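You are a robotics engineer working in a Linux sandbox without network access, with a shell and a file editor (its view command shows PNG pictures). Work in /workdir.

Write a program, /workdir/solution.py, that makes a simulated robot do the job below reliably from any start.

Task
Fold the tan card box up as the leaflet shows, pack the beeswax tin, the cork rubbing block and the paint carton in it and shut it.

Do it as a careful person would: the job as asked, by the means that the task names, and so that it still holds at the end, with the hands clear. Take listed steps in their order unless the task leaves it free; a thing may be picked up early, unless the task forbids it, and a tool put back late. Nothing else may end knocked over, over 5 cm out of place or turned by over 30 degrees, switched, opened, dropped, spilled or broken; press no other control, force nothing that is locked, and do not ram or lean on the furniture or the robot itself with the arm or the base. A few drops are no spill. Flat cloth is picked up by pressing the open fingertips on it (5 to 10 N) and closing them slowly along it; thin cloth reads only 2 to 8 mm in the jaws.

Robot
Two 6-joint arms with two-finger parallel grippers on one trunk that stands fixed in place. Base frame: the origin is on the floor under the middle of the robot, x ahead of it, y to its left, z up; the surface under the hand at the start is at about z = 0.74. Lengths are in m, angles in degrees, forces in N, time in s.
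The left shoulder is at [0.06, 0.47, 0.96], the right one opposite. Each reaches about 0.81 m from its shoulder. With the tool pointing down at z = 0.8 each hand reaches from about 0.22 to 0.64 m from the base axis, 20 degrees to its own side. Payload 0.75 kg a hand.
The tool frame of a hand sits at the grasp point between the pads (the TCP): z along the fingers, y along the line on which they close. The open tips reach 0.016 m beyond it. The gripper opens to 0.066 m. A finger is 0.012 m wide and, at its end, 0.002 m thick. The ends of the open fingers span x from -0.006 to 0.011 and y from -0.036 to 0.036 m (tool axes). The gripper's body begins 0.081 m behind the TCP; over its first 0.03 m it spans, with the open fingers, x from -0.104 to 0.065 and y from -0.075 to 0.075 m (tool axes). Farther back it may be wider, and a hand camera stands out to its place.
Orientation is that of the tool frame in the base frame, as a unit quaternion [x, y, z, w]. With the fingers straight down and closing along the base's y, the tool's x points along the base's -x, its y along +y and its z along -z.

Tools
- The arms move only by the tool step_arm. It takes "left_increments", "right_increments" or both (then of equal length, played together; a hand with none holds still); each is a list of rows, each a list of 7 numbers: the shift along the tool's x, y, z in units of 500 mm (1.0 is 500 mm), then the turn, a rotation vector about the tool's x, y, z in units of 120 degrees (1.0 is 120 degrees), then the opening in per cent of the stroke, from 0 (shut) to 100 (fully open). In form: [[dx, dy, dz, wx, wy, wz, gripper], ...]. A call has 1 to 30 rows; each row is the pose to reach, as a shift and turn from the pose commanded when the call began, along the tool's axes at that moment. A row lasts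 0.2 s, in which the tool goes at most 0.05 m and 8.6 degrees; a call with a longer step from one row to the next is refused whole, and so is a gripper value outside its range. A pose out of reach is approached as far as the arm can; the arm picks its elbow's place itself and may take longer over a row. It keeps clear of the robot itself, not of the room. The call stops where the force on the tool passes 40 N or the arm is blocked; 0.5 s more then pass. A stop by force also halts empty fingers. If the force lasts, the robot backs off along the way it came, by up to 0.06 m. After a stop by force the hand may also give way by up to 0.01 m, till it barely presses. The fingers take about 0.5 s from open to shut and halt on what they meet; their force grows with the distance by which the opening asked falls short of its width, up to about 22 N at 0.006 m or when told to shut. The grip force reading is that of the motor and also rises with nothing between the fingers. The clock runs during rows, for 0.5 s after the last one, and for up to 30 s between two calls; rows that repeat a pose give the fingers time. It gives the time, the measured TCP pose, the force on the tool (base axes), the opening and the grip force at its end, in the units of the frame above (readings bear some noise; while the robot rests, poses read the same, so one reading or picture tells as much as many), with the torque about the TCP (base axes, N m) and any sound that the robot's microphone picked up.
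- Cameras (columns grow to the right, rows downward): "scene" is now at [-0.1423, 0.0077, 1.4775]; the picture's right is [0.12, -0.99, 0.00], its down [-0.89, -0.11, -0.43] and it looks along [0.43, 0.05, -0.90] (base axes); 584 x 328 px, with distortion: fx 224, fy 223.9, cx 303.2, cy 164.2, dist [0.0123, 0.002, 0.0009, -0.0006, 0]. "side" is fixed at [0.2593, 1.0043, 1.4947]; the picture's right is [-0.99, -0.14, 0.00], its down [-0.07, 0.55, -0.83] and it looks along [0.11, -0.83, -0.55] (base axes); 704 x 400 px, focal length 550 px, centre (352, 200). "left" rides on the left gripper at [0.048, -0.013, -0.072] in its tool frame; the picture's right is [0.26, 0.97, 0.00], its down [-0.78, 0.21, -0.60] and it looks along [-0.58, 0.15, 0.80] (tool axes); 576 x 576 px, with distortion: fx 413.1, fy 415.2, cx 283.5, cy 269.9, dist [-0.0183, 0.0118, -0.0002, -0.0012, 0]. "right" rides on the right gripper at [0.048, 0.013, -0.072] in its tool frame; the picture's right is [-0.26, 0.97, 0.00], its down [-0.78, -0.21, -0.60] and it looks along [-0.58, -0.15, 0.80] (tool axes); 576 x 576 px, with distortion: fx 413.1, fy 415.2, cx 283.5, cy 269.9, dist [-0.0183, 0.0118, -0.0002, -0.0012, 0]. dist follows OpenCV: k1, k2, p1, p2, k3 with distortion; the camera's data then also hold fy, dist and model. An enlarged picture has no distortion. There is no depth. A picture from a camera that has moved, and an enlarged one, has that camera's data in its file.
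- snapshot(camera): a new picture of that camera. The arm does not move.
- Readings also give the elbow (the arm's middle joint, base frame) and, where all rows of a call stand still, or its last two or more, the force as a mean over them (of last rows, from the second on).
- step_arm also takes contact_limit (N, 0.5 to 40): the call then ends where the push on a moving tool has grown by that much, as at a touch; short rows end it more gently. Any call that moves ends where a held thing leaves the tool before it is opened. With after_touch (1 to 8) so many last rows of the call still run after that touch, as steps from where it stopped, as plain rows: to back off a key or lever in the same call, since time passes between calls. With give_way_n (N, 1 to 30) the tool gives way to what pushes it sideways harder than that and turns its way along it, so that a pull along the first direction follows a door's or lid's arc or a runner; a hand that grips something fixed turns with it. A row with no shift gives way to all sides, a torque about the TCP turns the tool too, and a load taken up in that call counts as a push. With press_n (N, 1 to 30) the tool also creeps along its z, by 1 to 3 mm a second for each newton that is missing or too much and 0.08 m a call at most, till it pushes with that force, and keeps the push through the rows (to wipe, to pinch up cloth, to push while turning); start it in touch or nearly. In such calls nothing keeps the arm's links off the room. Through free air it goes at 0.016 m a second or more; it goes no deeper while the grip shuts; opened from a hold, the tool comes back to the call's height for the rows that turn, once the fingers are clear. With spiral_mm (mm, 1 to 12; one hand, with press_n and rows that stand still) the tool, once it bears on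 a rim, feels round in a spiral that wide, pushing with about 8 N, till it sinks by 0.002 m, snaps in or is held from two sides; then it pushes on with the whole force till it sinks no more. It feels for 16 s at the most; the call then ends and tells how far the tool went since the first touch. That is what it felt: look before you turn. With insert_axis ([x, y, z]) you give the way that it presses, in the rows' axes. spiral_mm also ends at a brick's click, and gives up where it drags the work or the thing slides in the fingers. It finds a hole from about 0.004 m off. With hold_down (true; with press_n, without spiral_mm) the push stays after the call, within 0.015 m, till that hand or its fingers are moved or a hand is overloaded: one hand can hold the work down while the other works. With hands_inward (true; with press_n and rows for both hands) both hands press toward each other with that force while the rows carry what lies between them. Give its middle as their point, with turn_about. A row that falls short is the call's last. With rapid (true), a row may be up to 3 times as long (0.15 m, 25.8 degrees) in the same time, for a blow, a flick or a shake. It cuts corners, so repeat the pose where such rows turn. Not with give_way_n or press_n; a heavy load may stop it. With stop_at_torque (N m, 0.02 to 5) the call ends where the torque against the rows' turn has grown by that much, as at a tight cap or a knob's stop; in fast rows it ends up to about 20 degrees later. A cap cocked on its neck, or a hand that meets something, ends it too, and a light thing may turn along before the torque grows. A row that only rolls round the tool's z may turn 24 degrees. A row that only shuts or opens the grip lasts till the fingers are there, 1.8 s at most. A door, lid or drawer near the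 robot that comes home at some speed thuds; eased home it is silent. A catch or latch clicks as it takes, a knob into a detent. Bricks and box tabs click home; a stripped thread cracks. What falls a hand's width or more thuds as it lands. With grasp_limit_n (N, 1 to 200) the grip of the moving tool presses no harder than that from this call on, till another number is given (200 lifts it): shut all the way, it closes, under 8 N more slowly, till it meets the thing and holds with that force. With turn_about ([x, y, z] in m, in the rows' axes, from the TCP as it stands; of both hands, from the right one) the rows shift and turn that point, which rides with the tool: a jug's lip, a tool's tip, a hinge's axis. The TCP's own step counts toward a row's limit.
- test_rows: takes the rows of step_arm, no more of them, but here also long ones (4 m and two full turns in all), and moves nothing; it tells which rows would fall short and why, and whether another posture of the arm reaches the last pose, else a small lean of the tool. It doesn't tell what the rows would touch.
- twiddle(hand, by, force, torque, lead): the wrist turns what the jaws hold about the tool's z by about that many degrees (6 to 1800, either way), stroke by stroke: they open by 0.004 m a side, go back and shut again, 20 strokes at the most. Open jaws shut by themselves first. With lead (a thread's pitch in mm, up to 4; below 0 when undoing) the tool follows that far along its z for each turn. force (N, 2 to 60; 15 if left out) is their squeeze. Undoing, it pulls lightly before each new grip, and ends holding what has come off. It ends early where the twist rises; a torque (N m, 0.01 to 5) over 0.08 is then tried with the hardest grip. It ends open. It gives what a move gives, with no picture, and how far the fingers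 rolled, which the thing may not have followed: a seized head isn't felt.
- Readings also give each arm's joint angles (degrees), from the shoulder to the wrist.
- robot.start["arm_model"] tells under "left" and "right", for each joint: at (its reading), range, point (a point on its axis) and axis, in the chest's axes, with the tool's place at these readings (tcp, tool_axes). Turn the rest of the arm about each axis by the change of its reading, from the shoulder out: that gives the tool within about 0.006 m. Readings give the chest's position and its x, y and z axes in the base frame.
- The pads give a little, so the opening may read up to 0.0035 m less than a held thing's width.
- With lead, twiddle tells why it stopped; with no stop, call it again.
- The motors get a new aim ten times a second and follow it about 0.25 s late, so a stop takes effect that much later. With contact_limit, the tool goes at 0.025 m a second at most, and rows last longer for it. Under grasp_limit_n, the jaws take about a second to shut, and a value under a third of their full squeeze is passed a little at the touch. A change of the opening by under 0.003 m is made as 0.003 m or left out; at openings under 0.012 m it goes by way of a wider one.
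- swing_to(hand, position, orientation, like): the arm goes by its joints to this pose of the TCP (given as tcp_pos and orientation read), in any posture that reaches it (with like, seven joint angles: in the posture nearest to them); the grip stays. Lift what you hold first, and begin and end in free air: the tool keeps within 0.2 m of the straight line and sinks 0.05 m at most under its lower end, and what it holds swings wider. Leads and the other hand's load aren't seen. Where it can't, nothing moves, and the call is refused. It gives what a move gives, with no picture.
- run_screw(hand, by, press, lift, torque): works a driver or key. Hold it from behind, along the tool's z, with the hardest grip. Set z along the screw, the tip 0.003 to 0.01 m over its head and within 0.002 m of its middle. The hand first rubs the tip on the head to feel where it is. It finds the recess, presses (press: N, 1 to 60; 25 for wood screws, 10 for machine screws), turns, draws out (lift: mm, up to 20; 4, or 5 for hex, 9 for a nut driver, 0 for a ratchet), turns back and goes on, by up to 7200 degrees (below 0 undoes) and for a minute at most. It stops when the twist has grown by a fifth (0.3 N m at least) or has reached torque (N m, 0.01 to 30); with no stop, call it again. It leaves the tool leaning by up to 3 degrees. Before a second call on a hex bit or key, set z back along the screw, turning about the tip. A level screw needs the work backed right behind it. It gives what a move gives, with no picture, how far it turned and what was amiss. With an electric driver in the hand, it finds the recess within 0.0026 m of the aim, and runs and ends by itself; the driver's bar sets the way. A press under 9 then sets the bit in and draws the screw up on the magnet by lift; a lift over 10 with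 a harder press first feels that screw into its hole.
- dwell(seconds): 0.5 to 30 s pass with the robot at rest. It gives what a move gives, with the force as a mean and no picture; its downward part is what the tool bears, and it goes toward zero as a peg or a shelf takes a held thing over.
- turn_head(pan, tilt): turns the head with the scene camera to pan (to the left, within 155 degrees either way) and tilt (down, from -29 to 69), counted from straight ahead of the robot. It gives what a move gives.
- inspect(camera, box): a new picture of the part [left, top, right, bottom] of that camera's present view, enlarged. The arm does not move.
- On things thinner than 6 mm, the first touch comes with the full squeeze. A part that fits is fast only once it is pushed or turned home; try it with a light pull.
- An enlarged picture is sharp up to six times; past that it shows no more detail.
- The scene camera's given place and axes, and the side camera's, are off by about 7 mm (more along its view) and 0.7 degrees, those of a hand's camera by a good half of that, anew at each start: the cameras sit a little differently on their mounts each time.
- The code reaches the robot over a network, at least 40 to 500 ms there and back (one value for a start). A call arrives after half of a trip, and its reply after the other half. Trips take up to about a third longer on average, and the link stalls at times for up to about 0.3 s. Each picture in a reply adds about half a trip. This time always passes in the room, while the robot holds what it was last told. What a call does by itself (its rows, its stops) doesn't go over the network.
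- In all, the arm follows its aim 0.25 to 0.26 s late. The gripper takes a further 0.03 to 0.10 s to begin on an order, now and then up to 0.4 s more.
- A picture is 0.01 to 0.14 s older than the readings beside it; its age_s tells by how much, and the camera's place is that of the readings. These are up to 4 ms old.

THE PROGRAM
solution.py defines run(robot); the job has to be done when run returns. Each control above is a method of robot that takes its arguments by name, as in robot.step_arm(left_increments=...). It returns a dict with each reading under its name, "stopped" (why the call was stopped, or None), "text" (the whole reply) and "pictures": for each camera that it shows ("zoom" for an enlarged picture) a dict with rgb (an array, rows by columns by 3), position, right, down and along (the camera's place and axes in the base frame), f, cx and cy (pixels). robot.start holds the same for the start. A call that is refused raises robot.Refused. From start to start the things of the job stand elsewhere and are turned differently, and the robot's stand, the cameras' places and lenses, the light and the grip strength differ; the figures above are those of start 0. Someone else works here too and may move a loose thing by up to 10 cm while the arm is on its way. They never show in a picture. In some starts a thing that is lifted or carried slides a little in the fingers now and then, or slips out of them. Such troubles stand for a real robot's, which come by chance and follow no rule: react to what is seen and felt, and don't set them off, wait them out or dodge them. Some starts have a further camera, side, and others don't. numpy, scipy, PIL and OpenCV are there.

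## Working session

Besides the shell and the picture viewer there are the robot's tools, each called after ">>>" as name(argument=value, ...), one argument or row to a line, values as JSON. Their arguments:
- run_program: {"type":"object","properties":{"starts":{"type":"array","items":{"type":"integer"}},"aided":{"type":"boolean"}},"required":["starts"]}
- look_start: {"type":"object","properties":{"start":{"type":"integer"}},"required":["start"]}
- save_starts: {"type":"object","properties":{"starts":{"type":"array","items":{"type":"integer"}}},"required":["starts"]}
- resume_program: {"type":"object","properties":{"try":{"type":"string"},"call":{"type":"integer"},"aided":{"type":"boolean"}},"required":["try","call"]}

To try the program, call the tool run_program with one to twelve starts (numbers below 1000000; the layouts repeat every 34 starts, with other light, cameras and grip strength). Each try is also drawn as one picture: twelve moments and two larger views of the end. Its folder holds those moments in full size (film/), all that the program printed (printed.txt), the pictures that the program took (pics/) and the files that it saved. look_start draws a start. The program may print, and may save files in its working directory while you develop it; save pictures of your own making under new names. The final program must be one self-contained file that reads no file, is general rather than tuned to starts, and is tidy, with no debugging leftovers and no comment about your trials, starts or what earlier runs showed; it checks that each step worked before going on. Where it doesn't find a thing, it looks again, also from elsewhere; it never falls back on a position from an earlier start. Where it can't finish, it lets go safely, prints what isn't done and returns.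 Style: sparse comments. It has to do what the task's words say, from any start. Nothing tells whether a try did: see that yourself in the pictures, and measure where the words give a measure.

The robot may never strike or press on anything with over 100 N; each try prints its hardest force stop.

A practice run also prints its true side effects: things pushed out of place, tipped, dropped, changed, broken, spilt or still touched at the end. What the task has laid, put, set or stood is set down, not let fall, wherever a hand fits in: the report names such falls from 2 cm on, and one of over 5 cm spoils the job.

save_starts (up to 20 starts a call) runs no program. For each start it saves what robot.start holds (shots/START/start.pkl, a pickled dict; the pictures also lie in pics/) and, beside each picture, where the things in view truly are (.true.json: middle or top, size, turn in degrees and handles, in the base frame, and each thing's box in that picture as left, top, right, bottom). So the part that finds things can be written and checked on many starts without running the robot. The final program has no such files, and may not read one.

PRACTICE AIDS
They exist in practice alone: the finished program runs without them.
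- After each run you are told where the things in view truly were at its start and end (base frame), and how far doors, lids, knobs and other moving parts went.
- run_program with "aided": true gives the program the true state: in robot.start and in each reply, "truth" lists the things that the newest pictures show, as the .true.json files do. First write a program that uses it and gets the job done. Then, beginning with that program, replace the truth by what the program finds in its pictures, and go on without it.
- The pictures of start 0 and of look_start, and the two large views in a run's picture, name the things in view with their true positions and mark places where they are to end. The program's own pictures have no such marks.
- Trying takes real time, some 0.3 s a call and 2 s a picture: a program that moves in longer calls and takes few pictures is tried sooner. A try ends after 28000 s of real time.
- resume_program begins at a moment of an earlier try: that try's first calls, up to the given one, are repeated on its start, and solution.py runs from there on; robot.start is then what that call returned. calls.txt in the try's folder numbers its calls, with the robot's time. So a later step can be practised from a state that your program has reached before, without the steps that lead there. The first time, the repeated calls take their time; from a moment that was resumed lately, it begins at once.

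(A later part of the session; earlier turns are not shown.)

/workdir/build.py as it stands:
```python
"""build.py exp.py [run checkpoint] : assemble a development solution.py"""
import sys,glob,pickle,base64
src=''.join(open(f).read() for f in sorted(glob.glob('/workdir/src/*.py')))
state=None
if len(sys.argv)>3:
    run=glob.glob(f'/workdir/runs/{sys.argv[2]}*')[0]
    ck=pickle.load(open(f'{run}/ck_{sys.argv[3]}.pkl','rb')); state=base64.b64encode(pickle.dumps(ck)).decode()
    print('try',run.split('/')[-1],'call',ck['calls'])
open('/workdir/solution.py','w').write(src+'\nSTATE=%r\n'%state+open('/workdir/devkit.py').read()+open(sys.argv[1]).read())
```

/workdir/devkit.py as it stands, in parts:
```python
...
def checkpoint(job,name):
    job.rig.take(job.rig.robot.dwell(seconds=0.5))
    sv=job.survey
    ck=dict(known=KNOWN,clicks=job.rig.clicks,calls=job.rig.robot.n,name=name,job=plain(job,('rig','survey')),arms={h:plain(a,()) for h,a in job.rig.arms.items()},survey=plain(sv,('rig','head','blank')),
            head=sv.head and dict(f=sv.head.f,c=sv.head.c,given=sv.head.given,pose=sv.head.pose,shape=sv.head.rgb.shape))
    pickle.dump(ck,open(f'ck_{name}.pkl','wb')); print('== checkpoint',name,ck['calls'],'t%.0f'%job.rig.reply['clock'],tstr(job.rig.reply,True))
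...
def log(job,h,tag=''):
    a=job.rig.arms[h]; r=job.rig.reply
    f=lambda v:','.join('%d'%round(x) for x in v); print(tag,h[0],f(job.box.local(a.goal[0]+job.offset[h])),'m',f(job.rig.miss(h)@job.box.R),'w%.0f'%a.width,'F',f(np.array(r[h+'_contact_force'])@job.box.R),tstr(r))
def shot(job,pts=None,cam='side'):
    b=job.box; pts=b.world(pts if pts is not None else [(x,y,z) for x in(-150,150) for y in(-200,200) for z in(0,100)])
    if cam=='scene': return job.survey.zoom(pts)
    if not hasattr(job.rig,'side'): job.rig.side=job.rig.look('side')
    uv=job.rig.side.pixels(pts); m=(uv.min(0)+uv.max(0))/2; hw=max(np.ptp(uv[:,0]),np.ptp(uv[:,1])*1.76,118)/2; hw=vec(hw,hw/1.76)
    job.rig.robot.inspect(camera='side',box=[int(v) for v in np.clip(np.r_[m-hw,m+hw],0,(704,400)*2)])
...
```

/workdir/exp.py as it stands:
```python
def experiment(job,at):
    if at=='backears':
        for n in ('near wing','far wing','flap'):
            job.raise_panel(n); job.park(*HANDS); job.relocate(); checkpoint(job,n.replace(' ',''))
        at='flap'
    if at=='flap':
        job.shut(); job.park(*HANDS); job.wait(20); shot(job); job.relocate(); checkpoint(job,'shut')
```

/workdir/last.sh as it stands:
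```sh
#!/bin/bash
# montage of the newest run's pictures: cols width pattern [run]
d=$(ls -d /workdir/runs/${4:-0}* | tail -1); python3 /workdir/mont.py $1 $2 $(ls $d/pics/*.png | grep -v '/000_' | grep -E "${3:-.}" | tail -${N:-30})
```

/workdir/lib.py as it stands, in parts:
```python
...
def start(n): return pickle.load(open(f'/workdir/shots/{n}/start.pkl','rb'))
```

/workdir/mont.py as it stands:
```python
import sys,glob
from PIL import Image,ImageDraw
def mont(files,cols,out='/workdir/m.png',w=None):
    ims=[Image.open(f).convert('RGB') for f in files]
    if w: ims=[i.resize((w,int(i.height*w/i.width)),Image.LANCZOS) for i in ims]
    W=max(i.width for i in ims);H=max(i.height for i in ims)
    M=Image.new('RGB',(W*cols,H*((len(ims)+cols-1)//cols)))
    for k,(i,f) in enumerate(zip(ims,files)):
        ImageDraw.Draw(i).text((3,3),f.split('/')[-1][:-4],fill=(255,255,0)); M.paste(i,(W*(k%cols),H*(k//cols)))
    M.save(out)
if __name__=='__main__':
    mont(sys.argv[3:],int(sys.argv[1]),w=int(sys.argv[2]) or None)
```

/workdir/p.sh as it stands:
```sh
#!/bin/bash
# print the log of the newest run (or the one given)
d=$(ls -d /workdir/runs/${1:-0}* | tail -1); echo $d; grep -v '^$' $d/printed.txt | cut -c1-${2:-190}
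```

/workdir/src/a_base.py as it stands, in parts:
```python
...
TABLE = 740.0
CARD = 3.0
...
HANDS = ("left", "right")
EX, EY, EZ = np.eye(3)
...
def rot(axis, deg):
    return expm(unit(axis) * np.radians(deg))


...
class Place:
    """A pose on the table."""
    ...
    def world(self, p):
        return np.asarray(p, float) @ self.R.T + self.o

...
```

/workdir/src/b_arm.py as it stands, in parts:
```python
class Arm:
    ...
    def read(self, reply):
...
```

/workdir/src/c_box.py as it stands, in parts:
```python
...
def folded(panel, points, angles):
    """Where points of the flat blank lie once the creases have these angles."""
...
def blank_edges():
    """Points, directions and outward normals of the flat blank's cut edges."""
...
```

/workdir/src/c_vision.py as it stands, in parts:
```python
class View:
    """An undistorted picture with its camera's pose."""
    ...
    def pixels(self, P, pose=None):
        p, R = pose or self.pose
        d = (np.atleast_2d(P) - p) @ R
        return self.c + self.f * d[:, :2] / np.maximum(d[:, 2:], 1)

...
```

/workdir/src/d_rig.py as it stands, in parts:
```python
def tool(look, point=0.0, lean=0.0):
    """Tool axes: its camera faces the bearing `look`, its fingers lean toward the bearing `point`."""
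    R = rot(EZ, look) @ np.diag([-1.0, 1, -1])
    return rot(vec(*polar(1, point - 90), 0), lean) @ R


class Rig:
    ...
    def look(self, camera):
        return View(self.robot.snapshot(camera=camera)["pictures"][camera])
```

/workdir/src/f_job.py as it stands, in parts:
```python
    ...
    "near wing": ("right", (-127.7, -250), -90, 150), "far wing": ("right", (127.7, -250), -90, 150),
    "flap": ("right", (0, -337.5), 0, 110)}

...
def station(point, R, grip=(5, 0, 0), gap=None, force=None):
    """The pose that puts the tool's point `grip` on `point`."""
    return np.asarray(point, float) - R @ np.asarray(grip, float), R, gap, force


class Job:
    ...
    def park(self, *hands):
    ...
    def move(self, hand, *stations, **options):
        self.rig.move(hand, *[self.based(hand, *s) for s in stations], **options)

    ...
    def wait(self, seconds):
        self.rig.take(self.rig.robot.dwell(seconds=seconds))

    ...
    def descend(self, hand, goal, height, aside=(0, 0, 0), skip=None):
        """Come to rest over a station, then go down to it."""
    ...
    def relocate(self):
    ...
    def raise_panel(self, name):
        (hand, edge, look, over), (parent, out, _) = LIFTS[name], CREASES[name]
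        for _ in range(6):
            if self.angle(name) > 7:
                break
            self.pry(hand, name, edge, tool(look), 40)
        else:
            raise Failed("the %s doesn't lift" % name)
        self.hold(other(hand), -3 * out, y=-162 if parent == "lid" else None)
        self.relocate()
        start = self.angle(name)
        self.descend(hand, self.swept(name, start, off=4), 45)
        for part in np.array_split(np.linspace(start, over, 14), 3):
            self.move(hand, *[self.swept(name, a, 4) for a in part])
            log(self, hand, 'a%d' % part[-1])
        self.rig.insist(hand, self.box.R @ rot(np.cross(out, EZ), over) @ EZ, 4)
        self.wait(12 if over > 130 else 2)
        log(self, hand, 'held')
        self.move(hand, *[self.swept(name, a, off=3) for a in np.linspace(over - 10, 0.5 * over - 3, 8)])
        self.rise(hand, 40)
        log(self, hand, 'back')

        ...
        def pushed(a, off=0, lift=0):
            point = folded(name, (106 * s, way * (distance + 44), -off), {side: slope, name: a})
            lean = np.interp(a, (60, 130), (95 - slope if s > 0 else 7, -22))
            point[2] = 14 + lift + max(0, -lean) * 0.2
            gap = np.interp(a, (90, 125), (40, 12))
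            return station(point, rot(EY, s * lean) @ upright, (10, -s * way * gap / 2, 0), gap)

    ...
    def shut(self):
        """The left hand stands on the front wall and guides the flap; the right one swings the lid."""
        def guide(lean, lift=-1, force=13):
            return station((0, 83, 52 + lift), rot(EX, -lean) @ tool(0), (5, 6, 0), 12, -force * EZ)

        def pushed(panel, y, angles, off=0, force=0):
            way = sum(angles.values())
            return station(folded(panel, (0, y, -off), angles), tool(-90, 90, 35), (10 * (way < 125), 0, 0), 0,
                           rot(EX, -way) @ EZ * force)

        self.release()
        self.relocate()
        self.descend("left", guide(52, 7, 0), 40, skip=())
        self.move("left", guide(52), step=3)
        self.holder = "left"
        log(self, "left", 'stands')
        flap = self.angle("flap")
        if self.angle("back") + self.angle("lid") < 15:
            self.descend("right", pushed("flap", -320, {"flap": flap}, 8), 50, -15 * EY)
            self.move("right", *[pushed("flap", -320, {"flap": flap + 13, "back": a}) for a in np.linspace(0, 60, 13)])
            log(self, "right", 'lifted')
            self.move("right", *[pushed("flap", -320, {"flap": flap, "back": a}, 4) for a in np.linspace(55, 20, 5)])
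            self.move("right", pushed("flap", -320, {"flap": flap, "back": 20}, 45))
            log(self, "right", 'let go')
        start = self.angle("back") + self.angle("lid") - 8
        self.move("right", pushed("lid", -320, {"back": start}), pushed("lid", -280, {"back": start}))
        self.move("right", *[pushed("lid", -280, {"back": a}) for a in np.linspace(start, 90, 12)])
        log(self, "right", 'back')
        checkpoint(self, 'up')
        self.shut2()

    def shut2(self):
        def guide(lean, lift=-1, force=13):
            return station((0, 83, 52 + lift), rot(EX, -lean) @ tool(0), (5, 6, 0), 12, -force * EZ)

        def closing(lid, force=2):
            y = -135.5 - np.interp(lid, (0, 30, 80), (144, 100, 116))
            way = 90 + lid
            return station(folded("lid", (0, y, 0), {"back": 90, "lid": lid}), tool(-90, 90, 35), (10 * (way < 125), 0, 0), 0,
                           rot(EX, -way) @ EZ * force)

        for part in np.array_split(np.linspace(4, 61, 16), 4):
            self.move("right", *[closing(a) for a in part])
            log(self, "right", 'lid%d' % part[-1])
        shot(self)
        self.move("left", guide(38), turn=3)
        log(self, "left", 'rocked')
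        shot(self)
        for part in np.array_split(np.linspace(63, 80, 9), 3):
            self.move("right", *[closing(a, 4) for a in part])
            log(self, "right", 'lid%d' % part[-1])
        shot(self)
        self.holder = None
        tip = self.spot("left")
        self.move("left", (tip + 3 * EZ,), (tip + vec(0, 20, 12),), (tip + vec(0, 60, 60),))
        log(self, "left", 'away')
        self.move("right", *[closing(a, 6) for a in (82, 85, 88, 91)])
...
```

View /workdir/runs/053_start7/film.png

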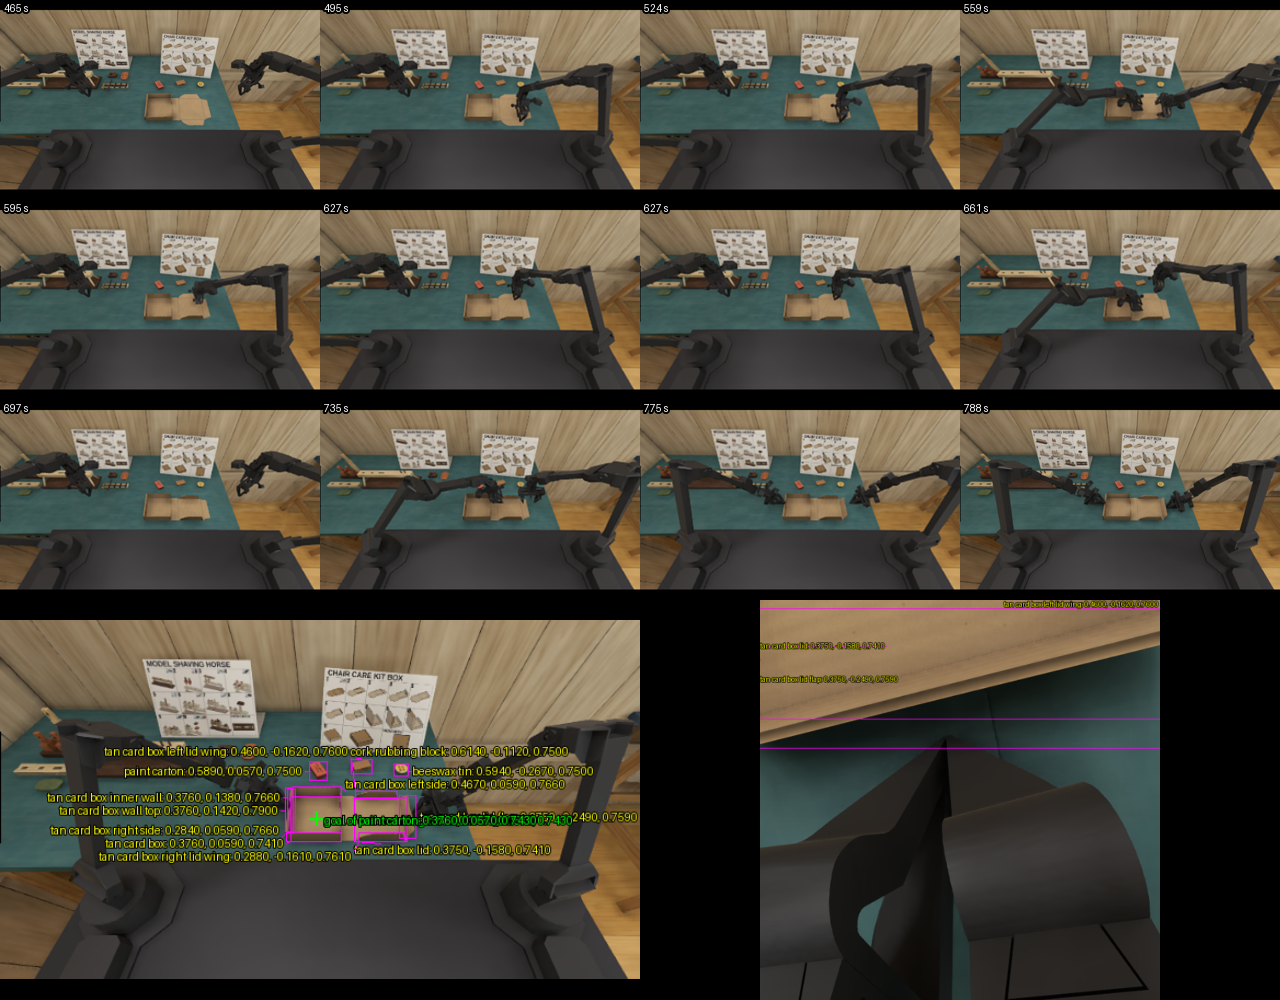

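```bash
cd /workdir && python3 - <<'E'
import json,glob
names={}
for f in glob.glob('shots/*/pics/*.true.json'):
    d=json.load(open(f)); d=d if isinstance(d,list) else d.get('things',d)
    for t in d:
        if not t['name'].startswith('tan card'): names.setdefault(t['name'],[]).append(t)
for n,v in names.items(): print(n,len(v),{k:v[0][k] for k in v[0] if k in('centre','top','size','yaw')})
E
python3 - <<'E'
s=open('/workdir/src/f_job.py').read()
a=s.index('        flap = self.angle("flap")\n        if self.angle("back")')
b=s.index('        start = self.angle("back") + self.angle("lid") - 8')
s=s[:a]+'''        flap = self.angle("flap")

        def pinched(back, gap, off=0):
            point = folded("flap", (0, -317 - off, CARD / 2), {"back": back, "lid": min(back, 3), "flap": flap})
            return station(point, rot(EX, 90 - back - flap) @ tool(0), gap=gap)

        if self.angle("back") + self.angle("lid") < 15:
            self.descend("right", pinched(0, 32), 40, -20 * EY)
            self.move("right", *[pinched(0, 0)] * 5, grasp_limit_n=8)
            log(self, "right", 'pinched')
            self.move("right", *[pinched(a, 0) for a in np.r_[2:72:4]])
            log(self, "right", 'lifted')
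            self.move("right", *[pinched(a, 0) for a in np.linspace(65, 32, 8)])
            self.move("right", *[pinched(32, 30)] * 3, pinched(32, 30, 40), grasp_limit_n=200)
            log(self, "right", 'let go')
            self.move("right", pushed("lid", -370, {"back": 35}), step=40, turn=8)
'''+s[b:]
s=s.replace('''        start = self.angle("back") + self.angle("lid") - 8
        self.move("right", pushed("lid", -320, {"back": start}), pushed("lid", -280, {"back": start}))
''','''        start = max(self.angle("back") + self.angle("lid") - 12, 8)
        self.move("right", *[pushed("lid", y, {"back": start}) for y in (-370, -320, -280)])
        log(self, "right", 'under')
''')
open('/workdir/src/f_job.py','w').write(s)
E
cd /workdir; python3 build.py exp.py 053 flap && python3 dry.py
```

```text
beeswax tin 136 {'centre': [0.542, -0.214, 0.75], 'size': [0.053, 0.053, 0.02], 'yaw': 15.0}
cork rubbing block 136 {'centre': [0.588, -0.096, 0.75], 'size': [0.07, 0.04, 0.02], 'yaw': 95.0}
paint carton 136 {'centre': [0.561, 0.052, 0.75], 'size': [0.075, 0.042, 0.02], 'yaw': 58.0}
tapered walnut key 24 {'centre': [0.532, 0.411, 0.757], 'size': [0.008, 0.056, 0.015], 'yaw': -90.0}
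try 053_start7 call 414
FAILED the right hand can't reach [ 378. -104.  951.] ['experiment:1090', 'shut:936', 'move:674']
 ! {'rreach': -920, 'relbow': 12} experiment:1090 shut:936
```

```bash
cd /workdir && python3 - <<'E'
s=open('/workdir/src/f_job.py').read()
s=s.replace("np.r_[2:72:4]","np.r_[2:59:4]").replace("np.linspace(65, 32, 8)","np.linspace(54, 28, 7)").replace("[pinched(32, 30)] * 3, pinched(32, 30, 40)","[pinched(28, 30)] * 3, pinched(28, 30, 40)")
s=s.replace("""rot(EX, 90 - back - flap) @ tool(0), gap=gap)""","""rot(EX, 90 - 0.9 * back - flap) @ tool(0), gap=gap)""")
open('/workdir/src/f_job.py','w').write(s)
E
python3 build.py exp.py 053 flap && python3 dry.py
```

```text
try 053_start7 call 414
dry ok, 19 lines
```

>>> resume_program(
  try="053_start7",
  call=414,
  aided=true,
)

```text
start 7: the program ran to its end; ended at 810 s after 30 calls; force stops 1, the hardest at 40 N; side effects: kit roll is still touched; kit lid is still touched; kit flap is still touched; picture: runs/054_start7/film.png
truly, at the start (base frame, m): tan card box middle [0.382, -0.002, 0.741], turned -179.0 degrees; beeswax tin middle [0.594, -0.267, 0.75], turned 9.0 degrees; tan card box inside top [0.382, -0.004, 0.743], turned -179.0 degrees; cork rubbing block middle [0.614, -0.112, 0.75], turned 108.0 degrees; paint carton middle [0.589, 0.057, 0.75], turned -151.0 degrees; tan card box front wall middle [0.38, 0.109, 0.741], turned to -0.0 degrees (shut 90.0, open 0.0); tan card box wall top middle [0.38, 0.137, 0.741], turned to -0.0 degrees (shut 90.0, open 0.0); tan card box right front ear middle [0.264, 0.108, 0.741], turned to -0.0 degrees (shut 90.0, open 0.0); tan card box right side middle [0.266, -0.005, 0.741], turned to 0.0 degrees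 (shut 90.0, open 0.0); tan card box inner wall middle [0.379, 0.164, 0.741], turned to -0.0 degrees (shut 90.0, open 0.0); tan card box left front ear middle [0.496, 0.112, 0.741], turned to -0.0 degrees (shut 90.0, open 0.0); tan card box left side middle [0.499, 0.0, 0.741], turned to 0.0 degrees (shut 90.0, open 0.0); tan card box back wall middle [0.385, -0.114, 0.741], turned to -0.0 degrees (shut 90.0, open 0.0); tan card box right lid wing middle [0.281, -0.225, 0.741], turned to 0.0 degrees (shut 90.0, open 0.0); tan card box right back ear middle [0.269, -0.115, 0.741], turned to 0.0 degrees (shut 90.0, open 0.0); tan card box lid middle [0.387, -0.22, 0.741], turned to 0.0 degrees (shut 90.0, open 0.0)
truly, at the end (base frame, m): tan card box middle [0.387, 0.068, 0.741], turned -178.0 degrees; beeswax tin middle [0.594, -0.267, 0.75], turned 9.0 degrees; tan card box inside top [0.387, 0.066, 0.743], turned -178.0 degrees; cork rubbing block middle [0.614, -0.112, 0.75], turned 108.0 degrees; paint carton middle [0.589, 0.057, 0.75], turned -151.0 degrees; tan card box wall top middle [0.384, 0.151, 0.79], turned to 91.9 degrees (shut 90.0, open 0.0); tan card box lid middle [0.387, 0.052, 0.832], turned to 58.6 degrees (shut 90.0, open 0.0); tan card box front wall middle [0.384, 0.155, 0.766], turned to 89.4 degrees (shut 90.0, open 0.0); tan card box inner wall middle [0.384, 0.148, 0.766], turned to 87.3 degrees (shut 90.0, open 0.0); tan card box lid flap middle [0.385, 0.137, 0.861], turned to 71.5 degrees (shut 90.0, open 0.0); tan card box right lid wing middle [0.3, 0.062, 0.818], turned to 89.3 degrees (shut 90.0, open 0.0); tan card box left lid wing middle [0.472, 0.067, 0.818], turned to 95.2 degrees (shut 90.0, open 0.0); tan card box back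 wall middle [0.389, -0.018, 0.766], turned to 90.5 degrees (shut 90.0, open 0.0); tan card box right side middle [0.295, 0.065, 0.766], turned to 89.4 degrees (shut 90.0, open 0.0); tan card box left side middle [0.478, 0.071, 0.766], turned to 89.4 degrees (shut 90.0, open 0.0); tan card box left back ear middle [0.454, -0.013, 0.766], turned to 90.6 degrees (shut 90.0, open 0.0)
truly, parts that move: tan card box front wall turns from 90 (shut) to 0 (open) degrees: -0 at the start, -0 to 90.6 on the way, 89.4 at the end; tan card box wall top turns from 90 (shut) to 0 (open) degrees: -0 at the start, -0 to 91.9 on the way, 91.9 at the end; tan card box right front ear turns from 90 (shut) to 0 (open) degrees: -0 at the start, -0 to -0 on the way, -0 at the end; tan card box right side turns from 90 (shut) to 0 (open) degrees: 0 at the start, 0 to 89.4 on the way, 89.4 at the end; tan card box inner wall turns from 90 (shut) to 0 (open) degrees: -0 at the start, -0 to 95.6 on the way, 87.3 at the end; tan card box left front ear turns from 90 (shut) to 0 (open) degrees: -0 at the start, -0 to -0 on the way, -0 at the end; tan card box left side turns from 90 (shut) to 0 (open) degrees: 0 at the start, 0 to 89.4 on the way, 89.4 at the end; tan card box back wall turns from 90 (shut) to 0 (open) degrees: -0 at the start, -0.2 to 90.6 on the way, 90.5 at the end
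82,201 m 3,-3,0 w3 F -9,-14,-3 box=376,58,742,0 RBE=86 IW=89 LID=14 FL=51
let go r 5,-268,167 m 1,-2,1 w31 F -1,-1,-6 box=376,58,741,0 RBE=85 LID=-1 FL=55
under r 0,-287,21 m 2,-8,-2 w0 F -8,-15,7 box=377,59,741,0 FW=91 LID=-2 FL=61
back r 0,-96,189 m 0,-2,-1 w0 F -8,-8,-1 box=378,60,741,0 RBE=89 FW=90 WT=91 IW=88 BW=80 LID=11 FL=60
== checkpoint up 434 t800 box=378,60,741,0 LS=89 RS=89 RBE=89 FW=90 WT=91 IW=88 BW=80 LID=11 FL=60 LW=95 RW=89
lid15 r 0,-64,162 m 0,-1,1 w0 F -8,-10,0 RBE=90 BW=90 LID=13
lid30 r 0,-45,132 m 2,0,2 w0 F -7,-9,3 LID=28
lid45 r 0,-12,125 m 2,-2,-2 w0 F -8,-12,0 LID=45
lid61 r 0,9,105 m 2,-2,-2 w0 F -7,-12,3 LID=61
rocked l 5,78,55 m 2,4,1 w8 F -2,7,10 box=379,61,741,1 FW=89 WT=92 IW=87 LID=60 FL=69
lid67 r 0,16,95 m 7,-5,10 w0 F -14,-31,16 box=382,65,741,1 LBE=92 BW=91 LID=59 FL=70
FAILED stopped in row 3 (right hand): the force on the tool passed its limit at 40 N (the reading ['experiment:1090', 'shut:948', 'shut2:968'] box=387,68,741,2 LBE=91 BW=90 FL=72
```

```bash
cd /workdir && ./p.sh
```

```text
/workdir/runs/054_start7
    box=375,59,742,0 WT=84 IW=96 FL=60 LW=95 RW=89
   sight l 95 [-1.8  0.9  0.4]
stands l 5,79,56 m -1,0,2 w11 F -5,3,17 box=376,59,741,0 LS=89 RS=89 LBE=90 RBE=85 FW=90 IW=95
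pinched r 5,-308,18 m -1,1,0 w2 F 5,1,0 WT=90 IW=90 FL=59
lifted r 5,-182,201 m 3,-3,0 w3 F -9,-14,-3 box=376,58,742,0 RBE=86 IW=89 LID=14 FL=51
let go r 5,-268,167 m 1,-2,1 w31 F -1,-1,-6 box=376,58,741,0 RBE=85 LID=-1 FL=55
under r 0,-287,21 m 2,-8,-2 w0 F -8,-15,7 box=377,59,741,0 FW=91 LID=-2 FL=61
back r 0,-96,189 m 0,-2,-1 w0 F -8,-8,-1 box=378,60,741,0 RBE=89 FW=90 WT=91 IW=88 BW=80 LID=11 FL=60
== checkpoint up 434 t800 box=378,60,741,0 LS=89 RS=89 RBE=89 FW=90 WT=91 IW=88 BW=80 LID=11 FL=60 LW=95 RW=89
lid15 r 0,-64,162 m 0,-1,1 w0 F -8,-10,0 RBE=90 BW=90 LID=13
lid30 r 0,-45,132 m 2,0,2 w0 F -7,-9,3 LID=28
lid45 r 0,-12,125 m 2,-2,-2 w0 F -8,-12,0 LID=45
lid61 r 0,9,105 m 2,-2,-2 w0 F -7,-12,3 LID=61
rocked l 5,78,55 m 2,4,1 w8 F -2,7,10 box=379,61,741,1 FW=89 WT=92 IW=87 LID=60 FL=69
lid67 r 0,16,95 m 7,-5,10 w0 F -14,-31,16 box=382,65,741,1 LBE=92 BW=91 LID=59 FL=70
FAILED stopped in row 3 (right hand): the force on the tool passed its limit at 40 N (the reading ['experiment:1090', 'shut:948', 'shut2:968'] box=387,68,741,2 LBE=91 BW=90 FL=72
```

```bash
cd /workdir && ls runs/054_start7/pics | tail; N=4 ./last.sh 2 700 zoom; tail -12 runs/054_start7/calls.txt | cut -c1-150
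```

```text
476_zoom.json
476_zoom.png
479_left.json
479_left.png
501_side.json
501_side.png
502_zoom.json
502_zoom.png
504_zoom.json
504_zoom.png
433 798.5 s step_arm
434 799.6 s dwell
435 801.0 s step_arm
436 802.4 s step_arm
437 803.9 s step_arm
438 805.3 s step_arm
439 805.4 s snapshot
440 805.6 s inspect
441 807.6 s step_arm
442 807.8 s inspect
443 809.0 s step_arm
444 810.2 s step_arm
```

View /workdir/m.png

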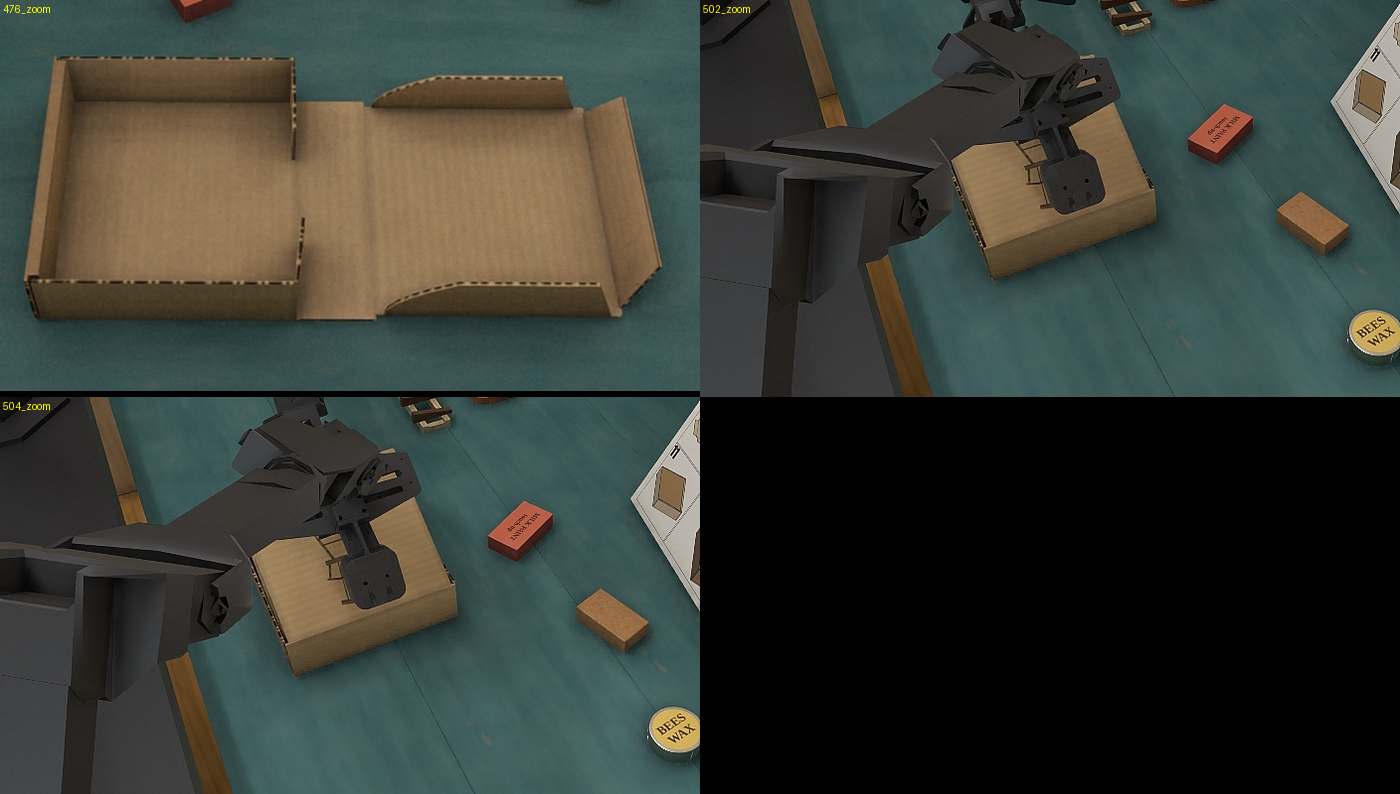

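```bash
cd /workdir && python3 - <<'E'
s=open('/workdir/src/f_job.py').read()
s=s.replace('(0, -337.5), 0, 110)','(0, -337.5), 0, 130)').replace("self.wait(12 if over > 130 else 2)","self.wait(12)")
s=s.replace('start = max(self.angle("back") + self.angle("lid") - 12, 8)','start = 12')
s=s.replace("np.linspace(4, 61, 16), 4)","np.linspace(4, 56, 14), 2)").replace("guide(38)","guide(35)").replace("np.linspace(63, 80, 9), 3)","np.linspace(58, 80, 12), 6)")
s=s.replace("""        shot(self)
        self.move("left", guide(35), turn=3)
        log(self, "left", 'rocked')
        shot(self)
""","""        self.move("left", guide(35), turn=3)
        log(self, "left", 'rocked')
""")
open('/workdir/src/f_job.py','w').write(s)
open('/workdir/exp.py','w').write('''def experiment(job,at):
    if at=='flap':
        job.raise_panel('flap'); job.park(*HANDS); job.relocate(); checkpoint(job,'flap2')
        at='flap2'
    if at=='flap2':
        job.shut(); job.park(*HANDS); job.wait(20); shot(job); job.relocate(); checkpoint(job,'shut')
''')
E
python3 build.py exp.py 053 flap && python3 dry.py
```

```text
try 053_start7 call 414
dry ok, 29 lines
```

>>> resume_program(
  try="053_start7",
  call=414,
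  aided=true,
)

```text
start 7: the program ran to its end; ended at 893 s after 60 calls; force stops 0; side effects: none; picture: runs/055_start7/film.png
truly, at the start (base frame, m): tan card box middle [0.382, -0.002, 0.741], turned -179.0 degrees; beeswax tin middle [0.594, -0.267, 0.75], turned 9.0 degrees; tan card box inside top [0.382, -0.004, 0.743], turned -179.0 degrees; cork rubbing block middle [0.614, -0.112, 0.75], turned 108.0 degrees; paint carton middle [0.589, 0.057, 0.75], turned -151.0 degrees; tan card box front wall middle [0.38, 0.109, 0.741], turned to -0.0 degrees (shut 90.0, open 0.0); tan card box wall top middle [0.38, 0.137, 0.741], turned to -0.0 degrees (shut 90.0, open 0.0); tan card box right front ear middle [0.264, 0.108, 0.741], turned to -0.0 degrees (shut 90.0, open 0.0); tan card box right side middle [0.266, -0.005, 0.741], turned to 0.0 degrees (shut 90.0, open 0.0); tan card box inner wall middle [0.379, 0.164, 0.741], turned to -0.0 degrees (shut 90.0, open 0.0); tan card box left front ear middle [0.496, 0.112, 0.741], turned to -0.0 degrees (shut 90.0, open 0.0); tan card box left side middle [0.499, 0.0, 0.741], turned to 0.0 degrees (shut 90.0, open 0.0); tan card box back wall middle [0.385, -0.114, 0.741], turned to -0.0 degrees (shut 90.0, open 0.0); tan card box right lid wing middle [0.281, -0.225, 0.741], turned to 0.0 degrees (shut 90.0, open 0.0); tan card box right back ear middle [0.269, -0.115, 0.741], turned to 0.0 degrees (shut 90.0, open 0.0); tan card box lid middle [0.387, -0.22, 0.741], turned to 0.0 degrees (shut 90.0, open 0.0)
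truly, at the end (base frame, m): tan card box middle [0.38, 0.066, 0.741], turned -179.0 degrees; beeswax tin middle [0.594, -0.267, 0.75], turned 9.0 degrees; tan card box inside top [0.38, 0.064, 0.743], turned -179.0 degrees; cork rubbing block middle [0.614, -0.112, 0.75], turned 108.0 degrees; paint carton middle [0.589, 0.057, 0.75], turned -151.0 degrees; tan card box wall top middle [0.38, 0.15, 0.79], turned to 90.8 degrees (shut 90.0, open 0.0); tan card box front wall middle [0.38, 0.153, 0.766], turned to 89.4 degrees (shut 90.0, open 0.0); tan card box lid flap middle [0.38, 0.141, 0.773], turned to 87.9 degrees (shut 90.0, open 0.0); tan card box inner wall middle [0.38, 0.146, 0.766], turned to 88.4 degrees (shut 90.0, open 0.0); tapered walnut key middle [0.582, 0.395, 0.757], turned -90.0 degrees; brass pivot pin middle [0.579, 0.479, 0.756], turned -90.0 degrees; tapered walnut key middle [0.582, 0.353, 0.757], turned -90.0 degrees; walnut treadle bar middle [0.582, 0.437, 0.756], turned -90.0 degrees; pin rest middle [0.582, 0.395, 0.747], turned -90.0 degrees; tapered walnut key middle [0.582, 0.311, 0.757], turned -90.0 degrees; tan card box lid middle [0.38, 0.059, 0.792], turned to 91.6 degrees (shut 90.0, open 0.0)
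truly, parts that move: tan card box front wall turns from 90 (shut) to 0 (open) degrees: -0 at the start, -0 to 90.6 on the way, 89.4 at the end; tan card box wall top turns from 90 (shut) to 0 (open) degrees: -0 at the start, -0 to 90.9 on the way, 90.8 at the end; tan card box right front ear turns from 90 (shut) to 0 (open) degrees: -0 at the start, -0 to 89.6 on the way, 89.6 at the end; tan card box right side turns from 90 (shut) to 0 (open) degrees: 0 at the start, 0 to 89.5 on the way, 89.5 at the end; tan card box inner wall turns from 90 (shut) to 0 (open) degrees: -0 at the start, -0 to 95.5 on the way, 88.4 at the end; tan card box left front ear turns from 90 (shut) to 0 (open) degrees: -0 at the start, -0 to -0 on the way, -0 at the end; tan card box left side turns from 90 (shut) to 0 (open) degrees: 0 at the start, 0 to 89.5 on the way, 89.5 at the end; tan card box back wall turns from 90 (shut) to 0 (open) degrees: -0 at the start, -0.1 to 90.6 on the way, 87.4 at the end
9 RBE=89 FW=91 WT=90 IW=89 BW=79 LID=11 FL=77 LW=95 RW=89
lid28 r 0,-48,136 m 2,-1,0 w0 F -7,-10,2 box=378,60,741,0 RBE=90 BW=90 LID=25
lid56 r 0,2,112 m 2,-2,-4 w0 F -8,-12,1 LID=56
rocked l 5,78,54 m 3,2,2 w11 F 0,4,11 box=378,60,742,0 FW=89 WT=91 IW=88
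lid60 r 0,8,106 m 2,-4,0 w0 F -11,-23,9 box=379,61,742,0 BW=91 LID=58 FL=76
lid64 r 0,12,100 m 4,-3,0 w0 F -6,-11,4 box=381,63,741,1 RBE=92 FW=90 LID=62 FL=92
lid68 r 0,17,94 m 4,-3,-2 w0 F -8,-14,5 LID=68 FL=102
lid72 r 0,21,87 m 3,-3,-3 w0 F -5,-11,4 RBE=90 BW=90 LID=73 FL=108
lid76 r 0,24,80 m 3,-4,-3 w0 F -7,-13,6 LID=78 FL=113
lid80 r 0,27,72 m 4,-3,2 w0 F -8,-17,11 LID=79
away l 9,142,116 m 2,-1,0 w12 F 8,-5,-5 box=380,64,741,1 FW=89 LID=84 FL=95
down r 0,29,50 m 1,-1,1 w0 F -8,-13,10 box=380,65,741,1 LID=92 FL=89
off r 2,29,111 m 1,0,4 w0 F -1,-1,-5 box=380,66,741,1 LS=90 RS=90 LBE=89 BW=87 FL=88
reloc (383.2, 59.5, 0.1 deg) err [ 3.2 -6.5 -0.9] 0.58 
== checkpoint shut 474 t892 box=380,66,741,1 FW=89 WT=91 IW=88 LID=92 FL=88
```

```bash
cd /workdir && ./p.sh
```

```text
/workdir/runs/055_start7
    box=375,59,742,0 LS=89 RS=89 FW=89 WT=84 IW=96 FL=60 LW=95 RW=89
a81 r 5,-272,37 m 0,3,2 w66 F -8,-7,2 RBE=85 FL=84
a108 r 5,-260,37 m 0,2,2 w66 F -5,-8,5 FL=107
a130 r 5,-251,32 m 0,1,1 w66 F -5,-8,6 FL=128
held r 5,-251,32 m 0,3,0 w66 F -4,-5,4 FL=133
back r 5,-286,72 m 0,0,-1 w66 F -1,-1,-6 FL=79
== checkpoint flap2 437 t810 box=375,59,742,0 FW=89 WT=84 IW=96 FL=79 LW=95 RW=89
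   sight l 102 [-1.5  0.8 -0.7]
stands l 5,79,56 m 0,0,2 w11 F -5,4,19 box=375,59,741,0 LBE=90 FW=90 WT=85 IW=94
pinched r 5,-302,20 m 2,2,1 w6 F -3,-1,3 box=376,59,741,0 FW=91 WT=89 IW=90
lifted r 5,-177,198 m 4,-3,-1 w3 F -9,-19,-1 box=376,58,741,0 RBE=86 FW=90 LID=14 FL=70
let go r 5,-250,164 m 2,-2,-2 w30 F 0,0,-6 RBE=85 WT=90 LID=-1 FL=74
under r 0,-284,35 m 4,-11,-2 w0 F -8,-21,8 box=377,60,741,0 FW=91 IW=89 LID=-3 FL=76
back r 0,-96,189 m 2,-5,-2 w0 F -8,-8,-1 box=378,61,741,0 RBE=89 BW=78 LID=12 FL=77
== checkpoint up 454 t840 box=378,61,741,0 LS=89 RS=89 RBE=89 FW=91 WT=90 IW=89 BW=79 LID=11 FL=77 LW=95 RW=89
lid28 r 0,-48,136 m 2,-1,0 w0 F -7,-10,2 box=378,60,741,0 RBE=90 BW=90 LID=25
lid56 r 0,2,112 m 2,-2,-4 w0 F -8,-12,1 LID=56
rocked l 5,78,54 m 3,2,2 w11 F 0,4,11 box=378,60,742,0 FW=89 WT=91 IW=88
lid60 r 0,8,106 m 2,-4,0 w0 F -11,-23,9 box=379,61,742,0 BW=91 LID=58 FL=76
lid64 r 0,12,100 m 4,-3,0 w0 F -6,-11,4 box=381,63,741,1 RBE=92 FW=90 LID=62 FL=92
lid68 r 0,17,94 m 4,-3,-2 w0 F -8,-14,5 LID=68 FL=102
lid72 r 0,21,87 m 3,-3,-3 w0 F -5,-11,4 RBE=90 BW=90 LID=73 FL=108
lid76 r 0,24,80 m 3,-4,-3 w0 F -7,-13,6 LID=78 FL=113
lid80 r 0,27,72 m 4,-3,2 w0 F -8,-17,11 LID=79
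away l 9,142,116 m 2,-1,0 w12 F 8,-5,-5 box=380,64,741,1 FW=89 LID=84 FL=95
down r 0,29,50 m 1,-1,1 w0 F -8,-13,10 box=380,65,741,1 LID=92 FL=89
off r 2,29,111 m 1,0,4 w0 F -1,-1,-5 box=380,66,741,1 LS=90 RS=90 LBE=89 BW=87 FL=88
reloc (383.2, 59.5, 0.1 deg) err [ 3.2 -6.5 -0.9] 0.58 
== checkpoint shut 474 t892 box=380,66,741,1 FW=89 WT=91 IW=88 LID=92 FL=88
```

```bash
cd /workdir && N=3 ./last.sh 3 520 zoom
```

```text
(no output)
```

View /workdir/m.png

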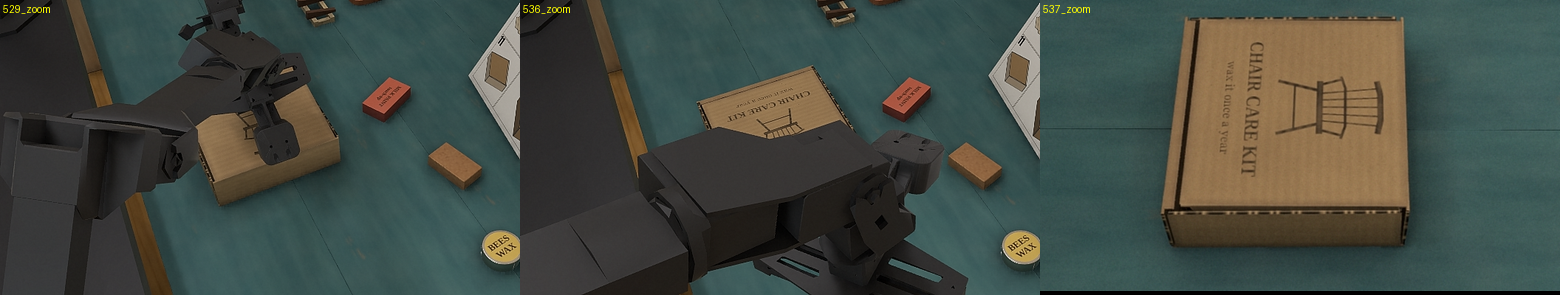

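```bash
cd /workdir && cat lib.py | head -40; python3 - <<'E'
import json,glob,numpy as np
for s in range(34):
    d={}
    for f in glob.glob(f'shots/{s}/pics/*.true.json'):
        j=json.load(open(f)); j=j if isinstance(j,list) else j.get('things',j)
        d.update({t['name']:t for t in j})
    f=lambda n:'%4d %4d %4d'%(d[n]['centre'][0]*1000,d[n]['centre'][1]*1000,(d[n]['yaw']+90)%180-90)
    print('%2d'%s,'box',f('tan card box'),'| tin',f('beeswax tin')[:9],'| cork',f('cork rubbing block'),'| paint',f('paint carton'))
E
```

```text
import glob,pickle
exec(''.join(open(f).read() for f in sorted(glob.glob('/workdir/src/*.py'))))
np.set_printoptions(precision=1,suppress=True,linewidth=200)
def start(n): return pickle.load(open(f'/workdir/shots/{n}/start.pkl','rb'))
 0 box  313  -31    2 | tin  497  124 | cork  568  -62   28 | paint  464  262  -45
 1 box  332   65    9 | tin  569 -133 | cork  545   17   -5 | paint  568  260  -86
 2 box  374  -95    7 | tin  590 -138 | cork  596   57  -74 | paint  486  200  -25
 3 box  350  -19  -14 | tin  542 -214 | cork  588  -96  -85 | paint  561   52   58
 4 box  326   27    5 | tin  567 -113 | cork  519    7  -81 | paint  542  131    9
 5 box  342  -11   -6 | tin  539 -107 | cork  564   86   -3 | paint  620  201   62
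 6 box  344  -67   26 | tin  553 -118 | cork  553  127   54 | paint  515  228   39
 7 box  382   -2    1 | tin  594 -267 | cork  614 -112  -72 | paint  589   57   29
 8 box  347  -32  -10 | tin  538  -17 | cork  562  132   54 | paint  442  273  -61
 9 box  294   60   13 | tin  588 -172 | cork  576  127  -87 | paint  467  292   16
10 box  315   -8   14 | tin  619  262 | cork  493  173   37 | paint  581   12   80
11 box  389  -73  -32 | tin  550 -260 | cork  613  153   31 | paint  509  170  -71
12 box  353  -76   12 | tin  578 -116 | cork  568    1  -12 | paint  567  122   33
13 box  312   97    8 | tin  608  234 | cork  536    8  -74 | paint  453  323  -46
14 box  358  -71    9 | tin  586  -57 | cork  551  103    9 | paint  476  194  -88
15 box  373   22   10 | tin  556  -92 | cork  475  252  -11 | paint  548   64  -69
16 box  336  -95    1 | tin  524 -339 | cork  530 -120   85 | paint  579  116   10
17 box  343   82  -14 | tin  568   99 | cork  527  -24  -46 | paint  572  252    4
18 box  349   51    2 | tin  538  -79 | cork  534 -255  -75 | paint  546   95  -78
19 box  331 -159   19 | tin  581 -205 | cork  577  -80  -28 | paint  521   67  -73
20 box  348  -57  -14 | tin  594   24 | cork  550 -195   53 | paint  520  179   11
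21 box  292   75  -18 | tin  550  284 | cork  503 -181   16 | paint  561  159    9
22 box  283  -14   16 | tin  549 -135 | cork  509   -7   46 | paint  581  123  -81
23 box  345   70    1 | tin  532 -180 | cork  548  -41  -26 | paint  565  154  -74
24 box  375   25   -7 | tin  552 -259 | cork  601  -93   67 | paint  587   87   49
25 box  342 -149  -19 | tin  562   25 | cork  605 -132  -32 | paint  481  129   53
26 box  313   27   12 | tin  568 -140 | cork  505   21  -80 | paint  562  135  -38
27 box  338  -63   -6 | tin  558 -153 | cork  538  134    6 | paint  430  197  -50
28 box  288  -52  -12 | tin  502 -180 | cork  513  -14    7 | paint  565   83  -75
29 box  339 -152   23 | tin  589 -223 | cork  564 -119   76 | paint  438  110  -74
30 box  323  -46   27 | tin  526  -13 | cork  514   98   -7 | paint  452  258   42
31 box  351  149   13 | tin  555 -131 | cork  577  173  -77 | paint  588  281   26
32 box  325  -54  -24 | tin  533 -142 | cork  589   40  -88 | paint  597  177   13
33 box  365  -23   11 | tin  573  -66 | cork  646  108  -64 | paint  554  177   59
```

```bash
cd /workdir && cat > t11.py <<'E'
from lib import *
import sys
tiles=[]
for s in map(int,sys.argv[1:]):
    st=start(s); v=View(st['pictures']['scene'])
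    xs,ys=np.arange(860,140,-3.0),np.arange(600,-560,-3.0)
    g=np.stack([*np.meshgrid(xs,ys,indexing='ij'),np.full((len(xs),len(ys)),TABLE)],-1)
    uv=v.pixels(g.reshape(-1,3)).reshape(len(xs),len(ys),2).astype(np.float32)
    im=cv2.remap(v.rgb,uv,None,cv2.INTER_LINEAR)
    for p in Place(380,42,0).world(blank_edges()[0]): im[int((860-p[0])/3),int((600-p[1])/3)]=(255,255,255)
    for x in(600,700): im[int((860-x)/3),::6]=(255,0,0)
    cv2.putText(im,str(s),(4,20),0,0.7,(255,255,0),2); tiles.append(im)
cv2.imwrite('m.png',np.vstack([np.hstack(tiles[i:i+4]) for i in range(0,len(tiles),4)])[...,::-1])
E
python3 t11.py 0 2 5 6 8 10 11 13 16 19 21 25 27 29 31 33
```

```text
(no output)
```

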